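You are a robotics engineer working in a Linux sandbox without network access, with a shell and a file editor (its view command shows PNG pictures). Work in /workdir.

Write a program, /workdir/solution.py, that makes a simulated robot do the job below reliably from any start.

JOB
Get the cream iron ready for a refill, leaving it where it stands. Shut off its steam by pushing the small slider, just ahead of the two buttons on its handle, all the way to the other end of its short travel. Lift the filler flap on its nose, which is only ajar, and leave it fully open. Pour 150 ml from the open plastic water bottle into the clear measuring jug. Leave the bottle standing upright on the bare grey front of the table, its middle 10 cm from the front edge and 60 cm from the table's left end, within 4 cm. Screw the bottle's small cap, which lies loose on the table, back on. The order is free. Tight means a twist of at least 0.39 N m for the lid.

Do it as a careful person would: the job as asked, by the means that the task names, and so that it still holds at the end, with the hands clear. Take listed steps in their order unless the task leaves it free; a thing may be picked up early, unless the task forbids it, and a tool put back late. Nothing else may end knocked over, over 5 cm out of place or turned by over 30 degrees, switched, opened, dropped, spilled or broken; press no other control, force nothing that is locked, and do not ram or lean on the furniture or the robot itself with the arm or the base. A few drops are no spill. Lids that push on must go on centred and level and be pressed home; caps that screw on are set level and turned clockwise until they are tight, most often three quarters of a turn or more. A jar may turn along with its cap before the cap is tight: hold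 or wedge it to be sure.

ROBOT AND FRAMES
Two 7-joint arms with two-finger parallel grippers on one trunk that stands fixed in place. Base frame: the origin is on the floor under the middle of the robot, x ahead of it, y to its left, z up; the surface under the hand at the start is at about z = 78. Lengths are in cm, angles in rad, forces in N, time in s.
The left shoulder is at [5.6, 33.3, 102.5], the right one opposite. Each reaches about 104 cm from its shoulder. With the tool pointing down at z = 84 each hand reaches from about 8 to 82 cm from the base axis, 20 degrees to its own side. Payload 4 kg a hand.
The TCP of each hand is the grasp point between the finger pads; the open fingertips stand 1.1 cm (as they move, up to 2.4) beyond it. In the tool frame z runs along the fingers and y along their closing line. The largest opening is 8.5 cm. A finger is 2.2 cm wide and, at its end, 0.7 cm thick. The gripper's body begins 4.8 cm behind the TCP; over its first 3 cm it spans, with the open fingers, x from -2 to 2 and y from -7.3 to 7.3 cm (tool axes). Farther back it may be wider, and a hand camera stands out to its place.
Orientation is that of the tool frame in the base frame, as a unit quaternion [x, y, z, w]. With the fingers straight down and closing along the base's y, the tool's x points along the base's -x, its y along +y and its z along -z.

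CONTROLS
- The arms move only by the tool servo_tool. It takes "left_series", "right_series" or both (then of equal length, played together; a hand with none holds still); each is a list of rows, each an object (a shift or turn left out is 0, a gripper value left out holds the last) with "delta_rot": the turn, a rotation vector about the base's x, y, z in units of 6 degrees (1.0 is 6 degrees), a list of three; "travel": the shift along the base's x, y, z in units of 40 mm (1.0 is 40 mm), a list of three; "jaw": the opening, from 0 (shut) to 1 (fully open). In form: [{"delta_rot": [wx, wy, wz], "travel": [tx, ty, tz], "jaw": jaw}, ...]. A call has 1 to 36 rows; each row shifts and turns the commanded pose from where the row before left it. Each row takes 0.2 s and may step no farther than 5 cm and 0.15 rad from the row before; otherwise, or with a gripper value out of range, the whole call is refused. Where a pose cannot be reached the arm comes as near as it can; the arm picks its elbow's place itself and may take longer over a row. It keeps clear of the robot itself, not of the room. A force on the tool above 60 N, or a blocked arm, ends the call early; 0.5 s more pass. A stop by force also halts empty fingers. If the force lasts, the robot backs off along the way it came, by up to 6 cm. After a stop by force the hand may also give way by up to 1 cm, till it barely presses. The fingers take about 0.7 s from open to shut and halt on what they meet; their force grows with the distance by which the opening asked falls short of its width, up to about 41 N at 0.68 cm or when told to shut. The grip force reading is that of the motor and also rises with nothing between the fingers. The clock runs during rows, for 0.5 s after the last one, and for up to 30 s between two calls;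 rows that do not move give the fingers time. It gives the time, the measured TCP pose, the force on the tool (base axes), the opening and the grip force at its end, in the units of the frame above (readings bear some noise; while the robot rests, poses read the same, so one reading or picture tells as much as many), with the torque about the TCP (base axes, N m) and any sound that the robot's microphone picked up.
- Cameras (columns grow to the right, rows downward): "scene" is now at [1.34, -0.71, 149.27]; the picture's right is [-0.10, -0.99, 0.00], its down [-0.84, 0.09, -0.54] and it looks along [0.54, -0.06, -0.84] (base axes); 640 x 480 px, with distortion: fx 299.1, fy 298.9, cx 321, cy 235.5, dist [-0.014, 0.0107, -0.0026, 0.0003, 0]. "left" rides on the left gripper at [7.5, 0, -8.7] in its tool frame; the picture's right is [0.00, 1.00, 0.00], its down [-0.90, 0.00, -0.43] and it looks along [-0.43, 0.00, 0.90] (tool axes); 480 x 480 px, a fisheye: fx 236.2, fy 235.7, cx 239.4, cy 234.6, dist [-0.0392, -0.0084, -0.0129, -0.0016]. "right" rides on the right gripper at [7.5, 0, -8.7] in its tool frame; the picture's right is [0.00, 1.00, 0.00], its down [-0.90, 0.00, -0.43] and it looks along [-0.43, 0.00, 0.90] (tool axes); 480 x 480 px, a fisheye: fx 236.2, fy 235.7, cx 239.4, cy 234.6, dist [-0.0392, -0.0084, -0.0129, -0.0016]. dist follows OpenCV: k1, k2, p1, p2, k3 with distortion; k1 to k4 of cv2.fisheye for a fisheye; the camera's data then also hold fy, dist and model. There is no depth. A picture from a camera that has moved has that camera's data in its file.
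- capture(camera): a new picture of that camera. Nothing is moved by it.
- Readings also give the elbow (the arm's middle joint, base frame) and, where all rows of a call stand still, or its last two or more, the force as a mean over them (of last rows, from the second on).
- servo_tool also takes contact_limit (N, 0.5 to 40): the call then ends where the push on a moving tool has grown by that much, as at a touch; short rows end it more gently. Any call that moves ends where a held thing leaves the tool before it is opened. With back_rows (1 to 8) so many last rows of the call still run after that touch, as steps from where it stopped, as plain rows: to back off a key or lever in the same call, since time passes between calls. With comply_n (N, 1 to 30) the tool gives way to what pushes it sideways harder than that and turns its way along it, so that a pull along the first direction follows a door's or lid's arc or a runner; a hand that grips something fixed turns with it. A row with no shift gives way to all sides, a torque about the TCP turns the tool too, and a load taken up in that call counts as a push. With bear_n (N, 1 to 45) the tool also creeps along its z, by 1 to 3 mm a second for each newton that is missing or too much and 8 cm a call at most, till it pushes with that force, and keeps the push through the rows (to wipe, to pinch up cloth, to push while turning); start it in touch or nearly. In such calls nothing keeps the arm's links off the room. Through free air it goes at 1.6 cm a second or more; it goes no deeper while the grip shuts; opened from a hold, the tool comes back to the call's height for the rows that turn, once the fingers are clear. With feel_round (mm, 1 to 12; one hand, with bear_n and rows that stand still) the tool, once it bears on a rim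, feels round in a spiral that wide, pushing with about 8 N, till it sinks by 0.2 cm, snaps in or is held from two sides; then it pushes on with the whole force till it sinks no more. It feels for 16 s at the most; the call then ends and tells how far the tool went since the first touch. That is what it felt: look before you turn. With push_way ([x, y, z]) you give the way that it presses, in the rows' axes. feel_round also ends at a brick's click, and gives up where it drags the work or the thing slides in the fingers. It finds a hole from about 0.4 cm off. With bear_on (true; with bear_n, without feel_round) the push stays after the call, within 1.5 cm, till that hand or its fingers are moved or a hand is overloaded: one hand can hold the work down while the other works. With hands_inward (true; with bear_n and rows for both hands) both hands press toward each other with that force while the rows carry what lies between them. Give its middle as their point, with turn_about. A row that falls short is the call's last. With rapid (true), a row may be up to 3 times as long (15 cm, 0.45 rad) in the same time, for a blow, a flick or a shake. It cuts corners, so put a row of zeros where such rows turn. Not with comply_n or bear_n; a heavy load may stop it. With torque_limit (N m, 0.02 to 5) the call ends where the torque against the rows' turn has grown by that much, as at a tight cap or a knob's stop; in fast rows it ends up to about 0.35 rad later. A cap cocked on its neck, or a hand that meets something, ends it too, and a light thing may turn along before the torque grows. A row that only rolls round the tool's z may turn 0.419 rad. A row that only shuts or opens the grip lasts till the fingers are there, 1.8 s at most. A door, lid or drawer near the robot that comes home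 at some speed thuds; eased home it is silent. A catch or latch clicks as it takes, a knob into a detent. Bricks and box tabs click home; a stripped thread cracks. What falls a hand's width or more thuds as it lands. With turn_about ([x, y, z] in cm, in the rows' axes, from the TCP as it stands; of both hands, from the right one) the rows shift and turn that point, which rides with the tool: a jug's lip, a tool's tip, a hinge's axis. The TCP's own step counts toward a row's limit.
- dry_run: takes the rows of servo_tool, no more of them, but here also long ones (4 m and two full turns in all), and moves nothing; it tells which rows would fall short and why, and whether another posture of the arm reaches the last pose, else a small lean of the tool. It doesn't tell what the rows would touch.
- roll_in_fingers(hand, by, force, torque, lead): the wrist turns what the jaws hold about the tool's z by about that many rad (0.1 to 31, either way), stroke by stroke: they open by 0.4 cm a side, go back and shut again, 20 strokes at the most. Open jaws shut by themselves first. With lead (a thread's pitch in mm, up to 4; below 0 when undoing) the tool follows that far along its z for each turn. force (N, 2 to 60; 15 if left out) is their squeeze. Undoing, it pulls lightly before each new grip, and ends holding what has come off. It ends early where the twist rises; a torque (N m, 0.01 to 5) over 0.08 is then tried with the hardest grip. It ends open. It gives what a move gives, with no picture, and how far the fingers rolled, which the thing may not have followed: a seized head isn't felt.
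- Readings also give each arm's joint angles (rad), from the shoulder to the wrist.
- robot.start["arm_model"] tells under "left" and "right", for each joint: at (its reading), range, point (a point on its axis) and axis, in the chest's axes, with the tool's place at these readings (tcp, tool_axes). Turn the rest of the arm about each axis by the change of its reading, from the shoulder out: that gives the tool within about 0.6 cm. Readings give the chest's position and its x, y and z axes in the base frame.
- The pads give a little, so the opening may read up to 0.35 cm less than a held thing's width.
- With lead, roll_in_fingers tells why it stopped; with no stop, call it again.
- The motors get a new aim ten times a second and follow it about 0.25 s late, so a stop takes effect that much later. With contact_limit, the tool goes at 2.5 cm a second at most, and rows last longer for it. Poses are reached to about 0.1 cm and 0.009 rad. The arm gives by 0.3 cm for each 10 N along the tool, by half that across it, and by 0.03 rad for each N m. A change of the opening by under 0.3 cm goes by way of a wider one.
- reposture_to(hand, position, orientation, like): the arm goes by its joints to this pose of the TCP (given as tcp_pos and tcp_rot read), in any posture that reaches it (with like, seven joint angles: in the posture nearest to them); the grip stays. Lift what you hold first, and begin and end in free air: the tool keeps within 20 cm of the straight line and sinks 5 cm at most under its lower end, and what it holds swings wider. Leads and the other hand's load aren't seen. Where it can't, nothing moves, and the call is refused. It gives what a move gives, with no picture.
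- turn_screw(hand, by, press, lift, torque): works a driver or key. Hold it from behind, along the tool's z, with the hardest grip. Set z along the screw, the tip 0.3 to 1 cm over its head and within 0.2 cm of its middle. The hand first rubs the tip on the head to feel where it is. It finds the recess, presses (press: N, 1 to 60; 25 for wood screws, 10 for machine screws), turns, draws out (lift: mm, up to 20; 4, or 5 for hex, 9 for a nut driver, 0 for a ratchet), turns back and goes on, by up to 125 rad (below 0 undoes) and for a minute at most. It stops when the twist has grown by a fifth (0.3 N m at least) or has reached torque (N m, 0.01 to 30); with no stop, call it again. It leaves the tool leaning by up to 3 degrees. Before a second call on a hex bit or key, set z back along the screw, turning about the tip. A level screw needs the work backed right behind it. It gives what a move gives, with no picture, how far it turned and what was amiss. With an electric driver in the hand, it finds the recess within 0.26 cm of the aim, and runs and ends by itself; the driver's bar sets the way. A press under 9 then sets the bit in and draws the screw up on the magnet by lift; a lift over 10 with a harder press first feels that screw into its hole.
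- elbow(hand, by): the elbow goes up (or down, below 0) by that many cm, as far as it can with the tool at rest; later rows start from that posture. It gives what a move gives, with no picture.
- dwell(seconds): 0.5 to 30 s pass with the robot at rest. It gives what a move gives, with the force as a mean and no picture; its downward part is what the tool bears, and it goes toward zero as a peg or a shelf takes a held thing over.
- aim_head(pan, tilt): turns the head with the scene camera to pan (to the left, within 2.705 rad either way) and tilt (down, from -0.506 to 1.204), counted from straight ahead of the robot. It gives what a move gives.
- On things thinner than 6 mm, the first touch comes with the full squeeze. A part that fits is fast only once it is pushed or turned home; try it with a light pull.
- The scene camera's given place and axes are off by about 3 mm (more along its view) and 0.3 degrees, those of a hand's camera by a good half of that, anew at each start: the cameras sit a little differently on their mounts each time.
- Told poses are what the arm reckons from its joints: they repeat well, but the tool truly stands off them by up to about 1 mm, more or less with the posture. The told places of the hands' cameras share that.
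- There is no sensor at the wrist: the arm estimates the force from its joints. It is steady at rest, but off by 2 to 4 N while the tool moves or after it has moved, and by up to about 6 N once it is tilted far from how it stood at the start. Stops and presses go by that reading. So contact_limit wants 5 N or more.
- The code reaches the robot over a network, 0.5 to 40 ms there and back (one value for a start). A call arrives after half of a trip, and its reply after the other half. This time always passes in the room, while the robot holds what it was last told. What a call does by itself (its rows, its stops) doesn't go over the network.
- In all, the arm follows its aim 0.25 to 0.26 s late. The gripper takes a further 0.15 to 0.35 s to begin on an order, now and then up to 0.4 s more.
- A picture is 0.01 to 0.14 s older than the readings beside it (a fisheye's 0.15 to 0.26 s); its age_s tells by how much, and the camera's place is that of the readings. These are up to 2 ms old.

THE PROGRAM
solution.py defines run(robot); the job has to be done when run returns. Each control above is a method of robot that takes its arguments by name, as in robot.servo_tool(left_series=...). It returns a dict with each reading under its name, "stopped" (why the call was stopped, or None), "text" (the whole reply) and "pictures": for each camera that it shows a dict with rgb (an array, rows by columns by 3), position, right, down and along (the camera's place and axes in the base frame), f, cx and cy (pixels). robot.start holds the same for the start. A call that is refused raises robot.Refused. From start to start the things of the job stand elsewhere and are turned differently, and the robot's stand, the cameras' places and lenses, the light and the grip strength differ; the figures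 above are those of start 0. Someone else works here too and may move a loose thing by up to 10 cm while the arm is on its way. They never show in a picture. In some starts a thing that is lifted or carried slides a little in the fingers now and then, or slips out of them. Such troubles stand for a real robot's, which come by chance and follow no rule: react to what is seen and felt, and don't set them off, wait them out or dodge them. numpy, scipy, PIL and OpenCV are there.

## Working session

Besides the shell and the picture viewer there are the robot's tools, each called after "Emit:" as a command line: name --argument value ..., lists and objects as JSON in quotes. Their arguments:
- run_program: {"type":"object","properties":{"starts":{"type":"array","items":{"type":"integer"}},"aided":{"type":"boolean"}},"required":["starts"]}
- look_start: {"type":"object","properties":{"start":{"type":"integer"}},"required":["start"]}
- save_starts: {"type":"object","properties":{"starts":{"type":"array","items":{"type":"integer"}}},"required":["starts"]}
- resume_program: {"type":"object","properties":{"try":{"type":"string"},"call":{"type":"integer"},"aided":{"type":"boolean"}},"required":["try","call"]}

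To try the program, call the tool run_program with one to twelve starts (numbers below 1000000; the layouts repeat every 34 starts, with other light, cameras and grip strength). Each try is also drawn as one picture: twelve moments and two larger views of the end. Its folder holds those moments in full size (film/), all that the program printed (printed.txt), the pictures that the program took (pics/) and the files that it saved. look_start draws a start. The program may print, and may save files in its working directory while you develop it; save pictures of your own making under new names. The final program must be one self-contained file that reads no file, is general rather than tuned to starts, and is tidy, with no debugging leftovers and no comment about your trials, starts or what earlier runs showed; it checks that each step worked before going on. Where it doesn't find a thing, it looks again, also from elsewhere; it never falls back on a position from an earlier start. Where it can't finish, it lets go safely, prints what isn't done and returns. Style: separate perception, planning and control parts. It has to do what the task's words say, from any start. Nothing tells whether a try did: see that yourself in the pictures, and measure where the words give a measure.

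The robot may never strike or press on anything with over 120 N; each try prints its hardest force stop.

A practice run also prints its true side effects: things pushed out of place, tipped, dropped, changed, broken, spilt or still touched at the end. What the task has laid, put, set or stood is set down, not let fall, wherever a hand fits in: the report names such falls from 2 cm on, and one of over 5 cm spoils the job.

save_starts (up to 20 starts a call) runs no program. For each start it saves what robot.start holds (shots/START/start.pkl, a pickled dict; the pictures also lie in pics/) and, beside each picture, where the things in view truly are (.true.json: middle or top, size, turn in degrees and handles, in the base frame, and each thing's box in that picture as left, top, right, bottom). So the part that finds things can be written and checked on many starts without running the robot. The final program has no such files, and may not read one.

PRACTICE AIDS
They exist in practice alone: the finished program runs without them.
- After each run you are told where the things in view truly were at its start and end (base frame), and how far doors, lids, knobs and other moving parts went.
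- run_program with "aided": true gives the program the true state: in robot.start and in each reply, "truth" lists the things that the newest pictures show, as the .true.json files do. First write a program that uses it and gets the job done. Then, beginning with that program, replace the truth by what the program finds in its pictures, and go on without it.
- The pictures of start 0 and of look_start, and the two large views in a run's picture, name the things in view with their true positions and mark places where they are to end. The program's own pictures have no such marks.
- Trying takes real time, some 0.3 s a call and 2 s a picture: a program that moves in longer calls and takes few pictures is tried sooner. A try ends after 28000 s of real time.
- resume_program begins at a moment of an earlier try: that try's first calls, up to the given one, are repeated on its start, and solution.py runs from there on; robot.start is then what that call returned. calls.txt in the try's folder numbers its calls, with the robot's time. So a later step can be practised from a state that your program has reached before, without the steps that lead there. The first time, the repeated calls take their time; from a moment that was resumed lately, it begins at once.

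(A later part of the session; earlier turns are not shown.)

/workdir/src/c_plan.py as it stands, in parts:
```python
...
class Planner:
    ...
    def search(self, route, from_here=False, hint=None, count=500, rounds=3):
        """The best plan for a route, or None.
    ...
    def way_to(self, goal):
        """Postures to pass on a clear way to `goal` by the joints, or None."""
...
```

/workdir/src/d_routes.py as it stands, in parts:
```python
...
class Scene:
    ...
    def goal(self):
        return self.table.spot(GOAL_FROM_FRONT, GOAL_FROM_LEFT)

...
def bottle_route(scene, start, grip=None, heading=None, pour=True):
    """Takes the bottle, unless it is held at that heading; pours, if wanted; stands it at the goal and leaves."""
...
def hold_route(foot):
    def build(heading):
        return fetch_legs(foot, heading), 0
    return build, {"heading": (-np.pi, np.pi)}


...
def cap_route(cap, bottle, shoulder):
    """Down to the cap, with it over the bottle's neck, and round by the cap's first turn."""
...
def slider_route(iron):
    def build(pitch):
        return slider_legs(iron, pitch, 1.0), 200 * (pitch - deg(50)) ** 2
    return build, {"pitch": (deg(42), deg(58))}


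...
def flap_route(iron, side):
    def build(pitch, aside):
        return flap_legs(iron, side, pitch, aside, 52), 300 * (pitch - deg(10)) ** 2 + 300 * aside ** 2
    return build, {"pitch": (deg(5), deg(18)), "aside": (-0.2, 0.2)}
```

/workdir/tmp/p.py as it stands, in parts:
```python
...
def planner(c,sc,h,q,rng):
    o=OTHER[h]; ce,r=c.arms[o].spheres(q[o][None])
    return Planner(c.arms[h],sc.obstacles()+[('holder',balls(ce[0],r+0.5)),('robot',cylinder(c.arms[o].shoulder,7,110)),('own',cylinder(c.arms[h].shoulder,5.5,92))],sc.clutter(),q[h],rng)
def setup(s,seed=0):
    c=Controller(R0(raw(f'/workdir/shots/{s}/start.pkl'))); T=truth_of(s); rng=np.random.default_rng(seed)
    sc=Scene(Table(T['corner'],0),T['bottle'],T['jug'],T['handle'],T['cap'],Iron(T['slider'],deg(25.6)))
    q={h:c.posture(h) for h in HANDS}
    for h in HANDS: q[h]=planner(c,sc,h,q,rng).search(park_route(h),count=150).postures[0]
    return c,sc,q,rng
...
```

```bash
cd /workdir && cat runs/008_start4/printed.txt | cut -c1-400 | head -120; cat runs/009_start4/printed.txt | cut -c1-600 | head -40; ls runs/008_start4 runs/009_start4
```

```text
way 1 0.4 right [0.1] 1.1180487034735092
posture off [ 0.05  0.    0.04  0.    0.01 -0.   -0.01]
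way 1 0.5 left [-0.08] 1.174411110324635
posture off [ 0.05 -0.    0.03 -0.    0.01  0.   -0.02]
way 1 0.4 right [0.94] 3.7708376354971667
posture off [-0.01  0.   -0.01 -0.01  0.02  0.01 -0.01]
pre 36.6 [78.75  1.37 94.87] F [ 0.8 -1.1  0.9] M [-0.24, 0.04, 0.35] w 0.0 30.8 None
pre [0.8, 20.0, -0.0, -0.0] [81.9, 2.9, 90.1]
push 0 37.6 [78.96  1.52 94.77] F [ 0.8 -0.3  0.5] M [-0.28, 0.07, 0.1] w 0.0 31.2 None
 [0.8, 20.0, -0.0, -0.0] [81.9, 2.9, 90.1]
push 1 38.6 [79.2   1.61 94.68] F [ 1.1 -0.4  0.4] M [-0.09, 0.19, 0.13] w 0.0 31.4 None
 [0.8, 20.0, -0.0, -0.0] [81.9, 2.9, 90.1]
push 2 39.6 [79.43  1.71 94.58] F [ 0.1 -0.7  2.1] M [-0.27, 0.19, 0.06] w 0.0 28.8 None
 [0.8, 20.0, -0.0, -0.0] [81.9, 2.9, 90.0]
push 3 40.6 [79.65  1.83 94.47] F [-0.3 -0.8  1.9] M [-0.3, -0.05, 0.04] w 0.0 29.5 None
 [0.55, 19.9, -0.0, -0.0] [81.9, 2.9, 90.0]
push 4 41.5 [79.89  1.95 94.38] F [-0.9 -0.8  1.3] M [-0.32, 0.02, -0.01] w 0.0 28.6 None
 [0.29, 19.9, -0.0, -0.0] [81.9, 2.9, 90.0]
push 5 42.5 [80.16  2.09 94.25] F [-0.8 -0.3  2.2] M [-0.21, 0.19, -0.03] w 0.0 28.3 None
 [-0.0, 19.9, -0.0, -0.0] [81.9, 2.9, 90.0]
after [-0.0, 19.8, -0.0, -0.0] [81.9, 2.9, 90.1]
real 93.34489107131958
way 3 0.4 left [0.19 0.  ] 10.164397714152281
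posture off [-0.    0.   -0.01 -0.    0.02 -0.   -0.01]
flap (8.4, -44) 64.3 [87.69  7.37 83.87] F [ 2.7  3.4 -2.1] M [-0.43, -0.06, -0.81] w 0.0 28.5 None
 [-0.0, 19.8, -0.0, -0.0] [81.9, 2.9, 90.1]
flap (6.16, -42) 66.3 [86.41  6.67 85.54] F [ 1.4  2.7 -3.4] M [-0.71, -0.36, -0.3] w 0.0 28.5 None
 [-0.0, 19.8, -0.0, -0.0] [81.9, 2.8, 90.1]
flap (5.2, -28) 68.1 [86.35  6.75 87.22] F [ 3.4  1.8 -2.3] M [-0.26, 0.14, -0.42] w 0.0 29.2 None
 [-0.0, 26.2, -0.0, -0.0] [81.9, 2.8, 90.1]
flap (4.6, -10) 69.8 [86.36  6.6  88.83] F [ 2.4  1.5 -2.2] M [-0.42, -0.02, -0.22] w 0.0 27.8 None
 [-0.0, 45.6, -0.0, -0.0] [81.9, 2.9, 90.1]
flap (4.5, 10) 71.6 [86.2   6.75 90.51] F [ 2.8  2.5 -3.1] M [-0.63, -0.25, -0.54] w 0.0 28.0 None
 [-0.0, 62.6, -0.0, -0.0] [81.9, 2.9, 90.1]
flap (4.5, 30) 73.2 [85.8   6.38 91.9 ] F [ 2.4  2.5 -2.6] M [-0.37, -0.18, -0.57] w 0.0 28.2 None
 [-0.0, 80.8, -0.0, -0.0] [81.9, 2.9, 90.1]
flap (4.5, 40) 74.6 [85.34  6.15 92.6 ] F [ 2.   2.1 -3. ] M [-0.5, -0.1, -0.41] w 0.0 28.2 None
 [-0.0, 91.4, -0.0, -0.0] [81.9, 2.9, 90.1]
flap (4.5, 44) 75.6 [85.18  6.16 92.81] F [ 2.7  3.2 -1.4] M [-0.49, 0.08, -0.71] w 0.0 28.1 None
 [-0.0, 95.0, -0.0, -0.0] [81.9, 2.9, 90.1]
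flap (4.5, 47) 76.6 [84.93  6.03 92.98] F [ 2.8  2.8 -2.5] M [-0.38, -0.11, -0.64] w 0.0 28.1 None
 [-0.0, 100.0, -0.0, -0.0] [81.9, 2.9, 90.1]
flap (4.5, 50) 77.5 [84.9   6.   93.06] F [ 4.9  3.5 -3.3] M [-0.54, -0.01, -0.68] w 0.0 27.8 None
 [-0.0, 100.0, -0.0, -0.0] [81.9, 2.8, 90.1]
flap (4.5, 53) 78.5 [84.71  5.9  93.18] F [ 4.4  3.4 -5.6] M [-0.5, -0.33, -0.63] w 0.0 28.0 None
 [-0.0, 100.0, -0.0, -0.0] [81.7, 2.7, 90.2]
end [-0.0, 100.0, -0.0, -0.0] [81.7, 2.7, 90.1]
way 1 0.4 left [-0.1] 1.3295024483489177
posture off [ 0.03  0.    0.02  0.    0.   -0.   -0.  ]
real 182.2610685825348
way 1 0.4 right [1.1  0.88] 1.027120426676964
posture off [ 0.01 -0.01  0.04  0.01 -0.03 -0.01  0.01]
True
touch 101.7 [38.96 21.96 80.13] F [ 0.2 -0.2  1.7] M [-0.08, -0.09, 0.05] w 5.0 0.2 stopped in row 10 (right hand): the force on the tool changed by as much as was asked; the commanded pose now lies on the row's line, as far along as the tool got
grip cap 104.2 [39.02 22.09 80.48] F [0.4 0.8 1.3] M [-0.03, -0.06, 0.02] w 3.08 39.1 None
{'name': 'lid', 'centre': [50.3, 2.0, 103.2], 'size': [3.2, 3.2, 1.3], 'yaw': -103.0, 'tilt': 0, 'foot_top_z': [102.6, 103.9]}
way 3 0.4 left [-1.2] 2.073899865846082
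posture off [-0.    0.01 -0.    0.   -0.    0.    0.  ]
hold 125.9 [50.46  2.   88.  ] F [ 1.5  3.1 -2.3] M [-0.53, 0.08, -0.44] w 6.0 38.6 None
{'name': 'water bottle', 'centre': [50.5, 1.9, 88.6], 'size': [6.4, 6.4, 21.3], 'yaw': 82.0, 'tilt': 0, 'foot_top_z': [78.0, 99.3]}
{'name': 'lid', 'centre': [50.3, 2.1, 100.6], 'size': [3.2, 3.2, 1.3], 'yaw': -103.0, 'tilt': 0, 'foot_top_z': [100.0, 101.3]}
True
on neck 130.2 [ 50.38   2.07 101.78] F [0.3 0.5 2.2] M [-0.01, 0.06, 0.21] w 3.08 38.5 stopped in row 7 (right hand): the force on the tool changed by as much as was asked; the commanded pose now lies on the row's line, as far along as the tool got
{'name': 'lid', 'centre': [50.3, 2.1, 100.0], 'size': [3.2, 3.2, 1.3], 'yaw': -103.0, 'tilt': 0, 'foot_top_z': [99.3, 100.6]}
['clock: 154.2', 'fingers rolled: 3.142', 'strokes: 2', 'stopped: the grip shut on nothing']
roll 154.2 [ 50.43   2.04 103.16] F [0.1 0.4 1.1] M [0.07, 0.18, -0.08] w 0.0 29.7 the grip shut on nothing
{'name': 'lid', 'centre': [49.8, 2.6, 99.2], 'size': [3.2, 3.2, 1.3], 'yaw': 68.0, 'tilt': 51, 'foot_top_z': [97.1, 101.2]} {'name': 'water bottle', 'centre': [50.5, 1.9, 88.6], 'size': [6.4, 6.4, 21.3], 'yaw': 82.0, 'tilt': 0, 'foot_top_z': [78.0, 99.3]}
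real 338.26441955566406
['stopped', 'text', 'clock', 'left_tcp_pos', 'left_tcp_rot', 'left_ft_force', 'left_moment', 'left_grip_width', 'left_gripper_force', 'left_joint angles', 'left_elbow', 'right_tcp_pos', 'right_tcp_rot', 'right_ft_force', 'right_moment', 'right_grip_width', 'right_gripper_force', 'right_joint angles', 'right_elbow', "right joints allow a turn about the tool's z of", 'chest position', 'chest axes', 'head pan, tilt', 'truth', 'pictures', 'arm_model']
['clock: 128.9', "right joints allow a turn about the tool's z of: [3.491, -3.316]"] [50.53, 2.17, 102.1] [1.1, 0.7, 0.5] [-0.13, 0.11, -0.07] 3.08
    [([50.5, 1.9, 88.6], 82.0, 0, [78.0, 99.3]), ([50.4, 2.2, 100.3], -103.0, 0, [99.6, 100.9])]
['clock: 136.9', "right joints allow a turn about the tool's z of: [3.665, -3.316]", 'the right tool went since the first touch: [0.12, -0.43, -0.62]', 'stopped in row 3 (right hand): it sank and bears again, or is held from two sides; the commanded pose is now the measured one'] [50.63, 1.73, 101.13] [0.7, 1.7, 0.4] [-0.21, 0.06, 0.18] 3.08
    [([50.5, 1.8, 88.7], 82.0, 0, [78.0, 99.4]), ([50.5, 1.8, 99.3], -103.0, 1, [98.6, 100.0])]
['clock: 140.6', "right joints allow a turn about the tool's z of: [1.571, -5.411]"] [50.59, 1.77, 101.01] [-2.8, 0.1, 6.9] [0.29, 0.28, 0.12] 3.08
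    [([50.5, 1.9, 88.7], 81.0, 0, [78.0, 99.3]), ([50.5, 1.9, 99.2], 137.0, 0, [98.5, 99.8])]
['clock: 167.1', 'fingers rolled: 2.478', 'strokes: 3', 'stopped: the twist at the wrist rose to the torque asked for'] [50.46, 1.78, 100.87] [0.4, 0.6, -0.6] [-0.13, 0.05, -0.03] 4.64
    [([50.5, 1.8, 88.7], 82.0, 0, [78.0, 99.3]), ([50.5, 1.8, 99.0], -13.0, 0, [98.4, 99.7])]
['clock: 168.5', "right joints allow a turn about the tool's z of: [3.142, -3.84]"] [50.46, 1.79, 100.87] [-0.6, 0.7, 0.1] [-0.14, -0.09, 0.0] 3.16
    [([50.5, 1.8, 88.7], 82.0, 0, [78.0, 99.3]), ([50.5, 1.8, 99.0], -13.0, 0, [98.3, 99.7])]
['clock: 169.5', "right joints allow a turn about the tool's z of: [3.142, -3.84]"] [50.45, 1.79, 100.87] [-0.1, 0.0, 0.6] [-0.07, -0.03, 0.23] 3.16
    [([50.5, 1.8, 88.7], 81.0, 0, [78.0, 99.3]), ([50.5, 1.8, 99.0], -13.0, 0, [98.3, 99.7])]
['clock: 170.5', "right joints allow a turn about the tool's z of: [2.967, -3.84]"] [50.43, 1.78, 100.87] [-0.3, 0.0, -0.3] [-0.13, 0.1, 0.61] 3.16
    [([50.4, 1.8, 88.7], 81.0, 0, [78.0, 99.3]), ([50.5, 1.8, 99.0], -14.0, 0, [98.3, 99.7])]
['clock: 171.4', "right joints allow a turn about the tool's z of: [2.967, -3.84]"] [50.38, 1.79, 100.84] [-0.1, 0.2, -0.1] [-0.15, 0.09, 0.77] 3.16
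    [([50.4, 1.8, 88.7], 80.0, 0, [78.0, 99.3]), ([50.4, 1.8, 99.0], -14.0, 0, [98.3, 99.7])]
['clock: 172.4', "right joints allow a turn about the tool's z of: [2.967, -3.84]"] [50.42, 1.83, 100.85] [-1.1, -1.3, 1.8] [-0.01, 0.25, 0.88] 3.16
    [([50.4, 1.8, 88.7], 80.0, 0, [78.0, 99.3]), ([50.4, 1.8, 99.0], -15.0, 0, [98.3, 99.7])]
['clock: 173.6', "right joints allow a turn about the tool's z of: [2.967, -3.84]"] [50.46, 1.82, 100.86] [-0.3, 0.1, 0.2] [0.02, 0.18, 0.04] 5.16
    [([50.5, 1.9, 88.7], 82.0, 0, [78.0, 99.3]), ([50.5, 1.9, 99.0], -12.0, 0, [98.3, 99.7])]
runs/008_start4:
c0.pkl
c1.pkl
c2.pkl
c3.pkl
c4.pkl
c5.pkl
c6.pkl
calls.txt
f0.pkl
f1.pkl
f10.pkl
f11.pkl
f2.pkl
f20.pkl
f21.pkl
f22.pkl
f3.pkl
f4.pkl
f5.pkl
f6.pkl
f7.pkl
f8.pkl
f9.pkl
film
film.png
h0.pkl
h1.pkl
h2.pkl
h3.pkl
h4.pkl
h50.pkl
h6.pkl
h7.pkl
i0.pkl
i1.pkl
i2.pkl
i3.pkl
i4.pkl
i5.pkl
i6.pkl
pics
pl.pkl
pr.pkl
printed.txt
s0.pkl
solution.py
tmp.pkl

runs/009_start4:
calls.txt
film
film.png
pics
printed.txt
solution.py
```

View /workdir/runs/007_start0/film.png

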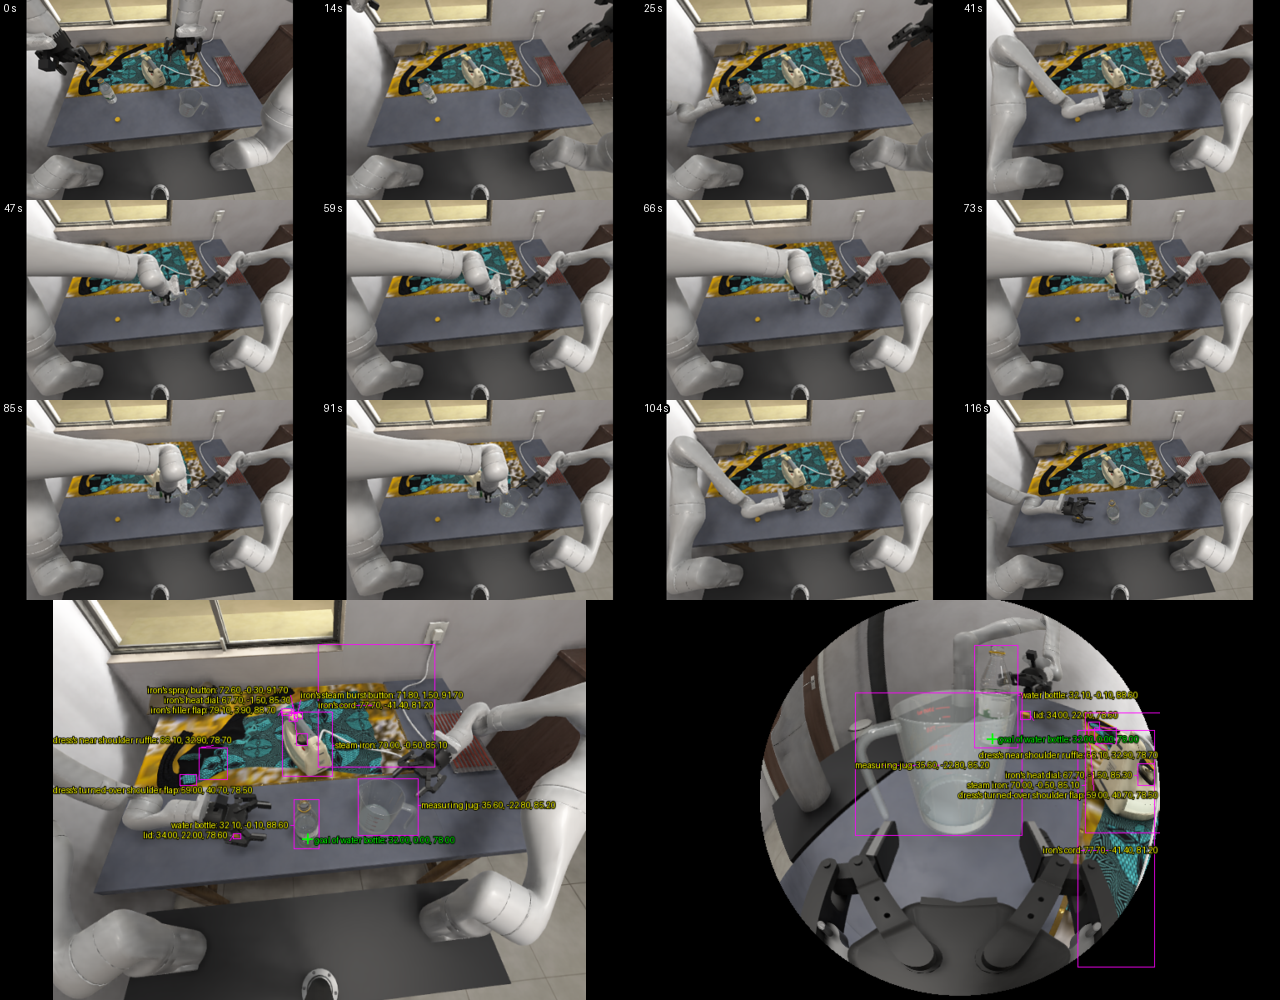

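```bash
cd /workdir && cat exp/hard.py; cat > tmp/t9.py <<'EOF'
exec(open('/workdir/tmp/p.py').read())
for s in map(int,sys.argv[1:]):
    c,sc,q,rng=setup(s); out=[s,sc.bottle[:2].round(),sc.jug[:2].round()]; t=time.time()
    best=None
    for h in HANDS:
        P=planner(c,sc,h,q,rng); p=P.search(bottle_route(sc,sc.bottle))
        out+=[h[0],None if p is None else (round(p.cost),*[round(float(p.choice[k]),1) for k in('heading','turn','way')],len(P.way_to(p.postures[0]) or []))]
    sc.bottle=sc.goal(); out.append('|')
    for h in HANDS:
        q2=dict(q); P=planner(c,sc,h,q2,rng); p=P.search(hold_route(sc.bottle),count=300)
        if p is None: out+=['hold',h[0],None]; continue
        q2[h]=p.postures[-1]; P2=planner(c,sc,OTHER[h],q2,rng); p2=P2.search(cap_route(sc.cap,sc.bottle,P2.arm.shoulder))
        out+=['hold',h[0],round(p.cost),round(float(p.choice['heading']),1),p2 and (round(p2.cost),len(P2.way_to(p2.postures[0]) or []))]
    out.append('|')
    for h in HANDS:
        P=planner(c,sc,h,q,rng); p=P.search(slider_route(sc.iron),count=200); out+=['sl',h[0],p and round(p.cost)]
    for h,side in(('left',1),('right',-1)):
        P=planner(c,sc,h,q,rng); p=P.search(flap_route(sc.iron,side),count=200); out+=['fl',h[0],p and round(p.cost)]
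    print(*out,round(time.time()-t),flush=True)
EOF
export OMP_NUM_THREADS=1 OPENBLAS_NUM_THREADS=1; (python3 tmp/t9.py $(seq 0 16) > tmp/o1.txt 2>&1 &  python3 tmp/t9.py $(seq 17 33) > tmp/o2.txt 2>&1; wait); cat tmp/o1.txt tmp/o2.txt
```

```text
import pickle, time
np.set_printoptions(precision=2, suppress=True, linewidth=160)
class X:
    def __init__(s,robot,bottle,jug,jyaw,cap,slider,front=22,left=60):
        s.c=Controller(robot); s.rng=np.random.default_rng(0); s.bottle=bottle; s.jug=jug; s.jyaw=jyaw; s.cap=cap; s.slider=slider; s.front=front; s.left=left; s.iyaw=deg(25.6)
    def planner(s,h,skip=()):
        O=[('table',box(np.zeros(3),0,(s.front,-200,0),(300,200,78))),('wall',box(np.zeros(3),0,(-300,s.left+16,0),(300,300,300))),
           ('wall',box(np.zeros(3),0,(s.front+88,-300,0),(300,300,300))),('robot',cylinder(vec(-5,0,0),6,170)),('robot',balls(vec(-2,0,150)[None],12)),
           ('robot',box(np.zeros(3),0,(-30,-100,0),(30,100,75))),
           ('jug',cylinder(s.jug,6.5,92.5)),('handle',cylinder(s.jug+8.5*bearing(s.jyaw),2.5,92)),('cap',cylinder(s.cap,1.6,79.3)),
           ('iron',box(flat(s.slider),s.iyaw,(-20.5,-6.4,0),(9,6.4,92.5))),('cord',cylinder(s.slider-15*bearing(s.iyaw)+vec(0,-3,0),5,96))]
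        if s.bottle is not None: O+=[('bottle',cylinder(s.bottle,3.2,92)),('bottle',cylinder(s.bottle,2,99.5))]
        o=s.c.arms[OTHER[h]]; c,r=o.spheres(s.c.posture(OTHER[h])[None],s.c.opening(OTHER[h]))
        O+=[('robot',balls(c[0],r+1)),('robot',cylinder(o.shoulder,7,110))]
        O+=[('robot',cylinder(s.c.arms[h].shoulder,5.5,92))]
        return Planner(s.c.arms[h],[x for x in O if x[0] not in skip],s.c.posture(h),s.rng)
    def begin(s,plan):
        t=time.process_time(); w=s.planner(plan.hand).way_to(plan.posture,s.c.opening(plan.hand)); 
        print('way',None if w is None else len(w),round(time.process_time()-t,1),plan.hand,plan.choice,plan.cost)
        s.c.swing(plan.hand,w); print('posture off',s.c.posture(plan.hand)-plan.posture)
    def park(s,h):
        sg=1 if h=='left' else -1
        p=s.planner(h).search(lambda a:([Leg(vec(38,sg*42,122),tool_frame(a,deg(70)))],0),[(-0.1,0.1)],count=200); s.begin(p)
    def snap(s,cam,name):
        p=s.c.call('capture',camera=cam)['pictures'][cam]
        pickle.dump({'pic':p,'st':{k:v for k,v in s.c.readings.items() if k not in('pictures','arm_model')}},open(f'{name}.pkl','wb'))
    def say(s,h,t=''):
        r=s.c.readings; print(t,r['clock'],s.c.pose(h)[0],'F',s.c.force(h),'M',r[h+'_moment'],'w',s.c.opening(h),r[h+'_gripper_force'],r['stopped'])
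CAMP=vec(7.5,0,-8.7); LOOK=unit(vec(-0.43,0,0.9))
def truth(c,name):
    for t in c.readings.get('truth',[]):
        if t['name']==name: return t
def from_truth(robot):
    T={t['name']:t for t in robot.start['truth']}
    top=np.array(T['bare front of the table']['top']); jy=deg(T['measuring jug']['yaw'])
    fz=lambda n: flat(np.array(T[n]['centre']))+78*UP
    off=top-vec(37,-6,78)
    return X(robot,fz('water bottle'),fz('measuring jug')-1.5*bearing(jy),jy,vec(34,22,78)+off,vec(75.1,2.02,91.5)+off,22+off[0],60+off[1])
0 [49. 27.] [ 36. -22.] l (66, -0.9, -1.0, 1.1, 3) r None | hold l 1 -2.2 None hold r None | sl l 4 sl r 4 fl l 14 fl r None 13
1 [27. -2.] [ 35. -29.] l (119, -2.2, 0.4, 0.0, 3) r None | hold l 2 -2.3 (19, 1) hold r 1 2.3 (4, 1) | sl l 4 sl r 4 fl l 15 fl r None 10
2 [32. 14.] [ 40. -12.] l (75, -2.0, -0.5, 1.4, 3) r None | hold l 2 -1.9 None hold r None | sl l 4 sl r 4 fl l 14 fl r None 8
3 [45. -3.] [ 42. -23.] l (79, -1.3, -0.3, 1.3, 1) r None | hold l 2 -2.3 (27, 1) hold r 33 1.5 (4, 1) | sl l 4 sl r 4 fl l 14 fl r None 9
4 [50.  2.] [ 39. -19.] l (110, -1.7, -0.3, 0.4, 1) r None | hold l 2 -2.2 None hold r None | sl l 6 sl r 4 fl l 15 fl r None 9
5 [42. 14.] [ 37. -37.] l (93, -1.2, -0.8, 1.1, 3) r (87, 1.8, -0.1, 1.0, 1) | hold l 1 -2.1 None hold r 2 2.2 (4, 1) | sl l 6 sl r 4 fl l 14 fl r None 12
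6 [41. 12.] [ 39. -19.] l (75, -1.7, -0.5, 1.2, 3) r None | hold l 1 -2.2 None hold r None | sl l 6 sl r 4 fl l 14 fl r None 10
7 [29. 32.] [ 33. -24.] l None r None | hold l 2 -2.3 (21, 1) hold r 4 2.4 (4, 1) | sl l 4 sl r 4 fl l 15 fl r None 11
8 [45. 15.] [ 40. -24.] l (97, -2.0, 0.5, 1.0, 1) r None | hold l 2 -2.4 (7, 1) hold r 21 2.4 (3, 1) | sl l 4 sl r 4 fl l 14 fl r None 9
9 [46.  7.] [ 40. -29.] l (63, -2.0, 0.1, 1.2, 3) r None | hold l 2 -2.4 (6, 1) hold r None | sl l 6 sl r 3 fl l 15 fl r None 9
10 [47. 26.] [ 43. -24.] l (60, -1.3, -0.6, 1.2, 3) r None | hold l 1 -2.2 None hold r 14 2.4 (4, 1) | sl l 4 sl r 4 fl l 14 fl r None 14
11 [47. 28.] [ 30. -40.] l (109, 0.7, -1.6, -1.7, 3) r None | hold l 1 -2.2 None hold r 2 2.3 (4, 1) | sl l 4 sl r 4 fl l 14 fl r None 17
12 [37. 31.] [ 36. -33.] l None r (94, 1.6, 0.6, 1.4, 3) | hold l 2 -2.3 (12, 1) hold r 2 2.3 (4, 1) | sl l 4 sl r 3 fl l 14 fl r None 11
13 [47.  3.] [ 35. -40.] l (80, -1.6, -0.5, 1.1, 1) r None | hold l 2 -2.3 (23, 1) hold r 1 2.2 (4, 1) | sl l 4 sl r 4 fl l 14 fl r None 9
14 [43.  4.] [ 35. -27.] l (67, -2.1, 0.1, 1.0, 1) r None | hold l 1 -2.2 (41, 1) hold r 2 2.3 (4, 1) | sl l 4 sl r 4 fl l 14 fl r None 9
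15 [44.  1.] [ 35. -29.] l (69, -2.2, 0.1, 1.0, 3) r None | hold l 2 -2.3 (19, 1) hold r 2 2.3 (3, 1) | sl l 4 sl r 4 fl l 14 fl r None 10
16 [50. 18.] [ 34. -29.] l (106, -1.8, 0.0, 0.1, 1) r None | hold l 2 -2.2 (44, 1) hold r 2 2.2 (3, 1) | sl l 6 sl r 4 fl l 14 fl r None 11
17 [41. 22.] [ 42. -22.] l (124, -1.5, -0.3, 0.0, 3) r None | hold l 1 -2.2 None hold r 14 2.4 (5, 1) | sl l 4 sl r 4 fl l 14 fl r None 12
18 [ 44. -22.] [ 42. -54.] l (64, -1.3, -0.1, 1.2, 3) r None | hold l 1 -2.2 (43, 1) hold r 2 2.2 (3, 1) | sl l 6 sl r 4 fl l 14 fl r None 11
19 [52. 12.] [ 50. -13.] l (105, -1.4, 0.0, 0.6, 3) r None | hold l 2 -1.8 None hold r 17 1.4 (3, 1) | sl l 6 sl r 4 fl l 14 fl r None 11
20 [48.  5.] [ 43. -19.] l (161, -1.2, -0.5, 0.0, 1) r None | hold l 2 -2.2 None hold r None | sl l 4 sl r 4 fl l 14 fl r None 9
21 [47. 27.] [ 45. -22.] l (79, -1.1, -0.6, 1.2, 3) r None | hold l 1 -2.1 None hold r None | sl l 6 sl r 4 fl l 14 fl r None 13
22 [52. 36.] [ 49. -34.] l (83, 0.7, -1.8, -1.4, 1) r None | hold l 2 -2.0 None hold r 3 2.3 (3, 1) | sl l 4 sl r 4 fl l 15 fl r None 15
23 [47.  2.] [ 35. -29.] l (107, -1.9, -0.2, -0.3, 3) r (105, 1.8, 0.4, 0.9, 1) | hold l 2 -2.2 (39, 1) hold r 3 2.3 (3, 1) | sl l 19 sl r 4 fl l 14 fl r None 11
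24 [40. 29.] [ 36. -32.] l None r None | hold l 1 -2.2 None hold r 2 2.3 (3, 1) | sl l 6 sl r 4 fl l 14 fl r None 15
25 [45. 14.] [ 36. -29.] l (72, -1.5, -0.9, 1.3, 3) r None | hold l 2 -2.3 (14, 1) hold r 10 2.4 (3, 1) | sl l 5 sl r 4 fl l 15 fl r None 8
26 [47.  8.] [ 41. -48.] l (70, -1.9, 0.9, -1.3, 3) r None | hold l 2 -2.2 (34, 1) hold r 1 2.2 (3, 1) | sl l 19 sl r 4 fl l 14 fl r None 10
27 [48. 25.] [ 38. -31.] l (73, -0.9, -1.2, 1.3, 3) r None | hold l 1 -2.3 (16, 1) hold r 8 2.4 (4, 1) | sl l 6 sl r 4 fl l 14 fl r None 13
28 [42. 30.] [ 33. -19.] l (118, -0.8, -1.7, 1.5, 3) r None | hold l 1 -2.3 (21, 1) hold r 27 2.4 (4, 1) | sl l 4 sl r 3 fl l 14 fl r None 11
29 [53. 25.] [ 44. -10.] l (68, -1.4, -0.7, 1.5, 3) r None | hold l 2 -2.1 None hold r None | sl l 4 sl r 4 fl l 15 fl r None 13
30 [26. 30.] [ 30. -28.] l (90, -1.3, -1.0, 1.0, 3) r None | hold l 1 -2.3 (28, 1) hold r 2 2.3 (5, 1) | sl l 4 sl r 4 fl l 15 fl r None 11
31 [45. 13.] [ 47. -30.] l (99, -1.3, 0.1, -0.5, 1) r None | hold l 2 -2.2 None hold r 11 2.4 (3, 1) | sl l 6 sl r 4 fl l 15 fl r None 12
32 [35. 32.] [ 42. -39.] l None r None | hold l 1 -2.2 (42, 1) hold r 2 2.3 (4, 1) | sl l 4 sl r 4 fl l 14 fl r None 10
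33 [39. 30.] [ 36. -19.] l (98, -1.1, -0.1, -1.3, 3) r None | hold l 1 -2.3 (17, 1) hold r None | sl l 4 sl r 4 fl l 14 fl r None 9
```

```bash
cd /workdir && cat > tmp/t10.py <<'EOF'
exec(open('/workdir/tmp/p.py').read())
for s in map(int,sys.argv[1:]):
    c,sc,q,rng=setup(s); print(s,sc.bottle,sc.jug,round(sc.handle,1),sc.table.corner,sc.goal())
    for h in HANDS:
        P=planner(c,sc,h,q,rng); ok=[]
        for hd in np.arange(-3.0,3.2,0.3):
            b,r=hold_route(sc.bottle); p=P.search((b,{'heading':(hd-0.1,hd+0.1)}),count=100,rounds=1)
            if p: ok.append((round(float(hd),1),round(p.cost)))
        print(' ',h,'fetch',ok)
        p=P.search(bottle_route(sc,sc.bottle,pour=False)); print('   nopour',p and (round(p.cost),{k:round(float(v),1) for k,v in p.choice.items()}))
        p=P.search(bottle_route(sc,sc.bottle),count=2000); print('   pour',p and (round(p.cost),{k:round(float(v),1) for k,v in p.choice.items()}),flush=True)
EOF
export OMP_NUM_THREADS=1 OPENBLAS_NUM_THREADS=1; (python3 tmp/t10.py 7 24 20 > tmp/o1.txt 2>&1 &  python3 tmp/t10.py 32 12 1 > tmp/o2.txt 2>&1; wait); cat tmp/o1.txt tmp/o2.txt; python3 - <<'EOF'
exec(open('/workdir/tmp/p.py').read())
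c,sc,q,rng=setup(0); a=c.arms['left']; print(a.low,a.high); print(a.points); print(a.axes,a.tcp); print(q)
EOF
```

```text
7 [29.1 32.4 78. ] [ 32.68 -23.71  78.  ] 2.2 [22. 60. 78.] [32.  0. 78.]
  left fetch [(-0.9, 12), (1.8, 16)]
   nopour None
   pour None
  right fetch [(1.2, 5), (1.5, 6), (1.8, 2), (2.1, 8)]
   nopour (22, {'goal_turn': 0.9, 'goal_bend': 6.7, 'goal_x': 0.6, 'goal_y': 1.5, 'heading': 1.4})
   pour (77, {'goal_turn': 0.1, 'goal_bend': -3.7, 'goal_x': 0.8, 'goal_y': -1.3, 'turn': 0.4, 'bend': 2.2, 'way': 1.3, 'heading': 1.8})
24 [40.5 29.2 78. ] [ 36.3  -31.78  78.  ] 0.1 [27. 60. 78.] [37.  0. 78.]
  left fetch [(-1.2, 16), (-0.9, 7), (0.9, 13), (1.2, 14), (1.5, 8), (1.8, 16)]
   nopour (19, {'goal_turn': -0.5, 'goal_bend': 19.7, 'goal_x': -0.1, 'goal_y': -0.0, 'heading': -1.0})
   pour (80, {'goal_turn': -1.1, 'goal_bend': -3.6, 'goal_x': -0.3, 'goal_y': -0.8, 'turn': 0.1, 'bend': 6.2, 'way': -1.0, 'heading': -1.1})
  right fetch [(0.3, 19), (0.9, 3), (1.2, 2), (1.5, 2), (1.8, 2)]
   nopour (16, {'goal_turn': 0.7, 'goal_bend': -8.3, 'goal_x': 0.6, 'goal_y': -0.3, 'heading': 1.7})
   pour None
20 [48.   4.6 78. ] [ 43.13 -18.61  78.  ] 2.1 [22. 65. 78.] [32.  5. 78.]
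  left fetch [(-1.2, 10), (0.3, 28)]
   nopour (33, {'goal_turn': -0.5, 'goal_bend': -17.2, 'goal_x': 0.6, 'goal_y': -0.9, 'heading': -1.1})
   pour (128, {'goal_turn': -0.7, 'goal_bend': -1.8, 'goal_x': -0.9, 'goal_y': 0.8, 'turn': -0.2, 'bend': -5.4, 'way': -0.5, 'heading': -1.2})
  right fetch [(-0.3, 12), (0.3, 24)]
   nopour None
   pour None
32 [34.6 31.5 78. ] [ 41.73 -38.94  78.  ] -2.0 [22. 60. 78.] [32.  0. 78.]
  left fetch [(-0.9, 12), (0.9, 22), (1.2, 20), (1.5, 19), (1.8, 11)]
   nopour (40, {'goal_turn': -0.8, 'goal_bend': 20.5, 'goal_x': 0.0, 'goal_y': 0.6, 'heading': -0.9})
   pour (96, {'goal_turn': -0.2, 'goal_bend': -3.4, 'goal_x': 1.1, 'goal_y': 0.4, 'turn': -2.5, 'bend': 16.0, 'way': 1.1, 'heading': 1.0})
  right fetch [(0.9, 4), (1.2, 3), (1.5, 2), (1.8, 2)]
   nopour (12, {'goal_turn': 0.9, 'goal_bend': 5.3, 'goal_x': 0.2, 'goal_y': 0.3, 'heading': 1.3})
   pour None
12 [37. 31. 78.] [ 35.86 -33.02  78.  ] -0.8 [22. 60. 78.] [32.  0. 78.]
  left fetch [(-0.9, 15), (0.9, 15), (1.2, 24), (1.5, 11), (1.8, 10)]
   nopour (30, {'goal_turn': -1.1, 'goal_bend': 10.1, 'goal_x': -0.4, 'goal_y': -0.4, 'heading': -0.9})
   pour (100, {'goal_turn': -0.4, 'goal_bend': 7.7, 'goal_x': 0.1, 'goal_y': -1.7, 'turn': -0.7, 'bend': 5.3, 'way': -0.8, 'heading': -0.9})
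  right fetch [(0.9, 3), (1.2, 2), (1.5, 2), (1.8, 2)]
   nopour (18, {'goal_turn': 1.3, 'goal_bend': -1.9, 'goal_x': 0.4, 'goal_y': 1.3, 'heading': 1.0})
   pour None
1 [27.4 -2.  78. ] [ 35.43 -29.24  78.  ] -2.5 [22. 65. 78.] [32.  5. 78.]
  left fetch [(-2.7, 9), (-2.4, 2), (-2.1, 2), (-1.8, 2), (-1.5, 18)]
   nopour (5, {'goal_turn': -0.0, 'goal_bend': 3.3, 'goal_x': 0.4, 'goal_y': -0.8, 'heading': -2.2})
   pour (57, {'goal_turn': 0.2, 'goal_bend': -5.8, 'goal_x': -1.0, 'goal_y': 1.1, 'turn': -0.2, 'bend': -0.6, 'way': 1.2, 'heading': -1.9})
  right fetch [(2.4, 3), (2.7, 16)]
   nopour (12, {'goal_turn': -0.2, 'goal_bend': -17.1, 'goal_x': -0.3, 'goal_y': -0.4, 'heading': 2.5})
   pour (84, {'goal_turn': 0.3, 'goal_bend': -9.6, 'goal_x': 0.2, 'goal_y': -0.2, 'turn': -0.6, 'bend': 12.8, 'way': 1.0, 'heading': 2.5})
[-3.05 -2.2  -3.05  0.03 -3.05 -2.04 -3.05] [3.05 2.2  3.05 2.53 3.05 2.04 3.05]
[[  6.02  33.    89.64]
 [  5.6   33.33 102.48]
 [ 11.27  41.51 121.03]
 [ 16.98  48.94 139.87]
 [ 30.56  33.94 144.94]
 [ 37.68  26.47 147.36]
 [ 37.61  26.48 130.62]]
[[ 0.    0.   -1.  ]
 [-0.78  0.62  0.  ]
 [ 0.29  0.37  0.88]
 [ 0.71  0.53 -0.46]
 [ 0.67 -0.7   0.23]
 [ 0.72  0.69 -0.  ]
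 [-0.    0.   -1.  ]] [ 37.57  26.5  116.41]
{'left': array([-1.52, -0.24, -0.74,  1.49, -0.42,  1.59,  0.82]), 'right': array([-0.59, -0.16, -0.11,  1.51, -0.21,  1.5 ,  0.56])}
```

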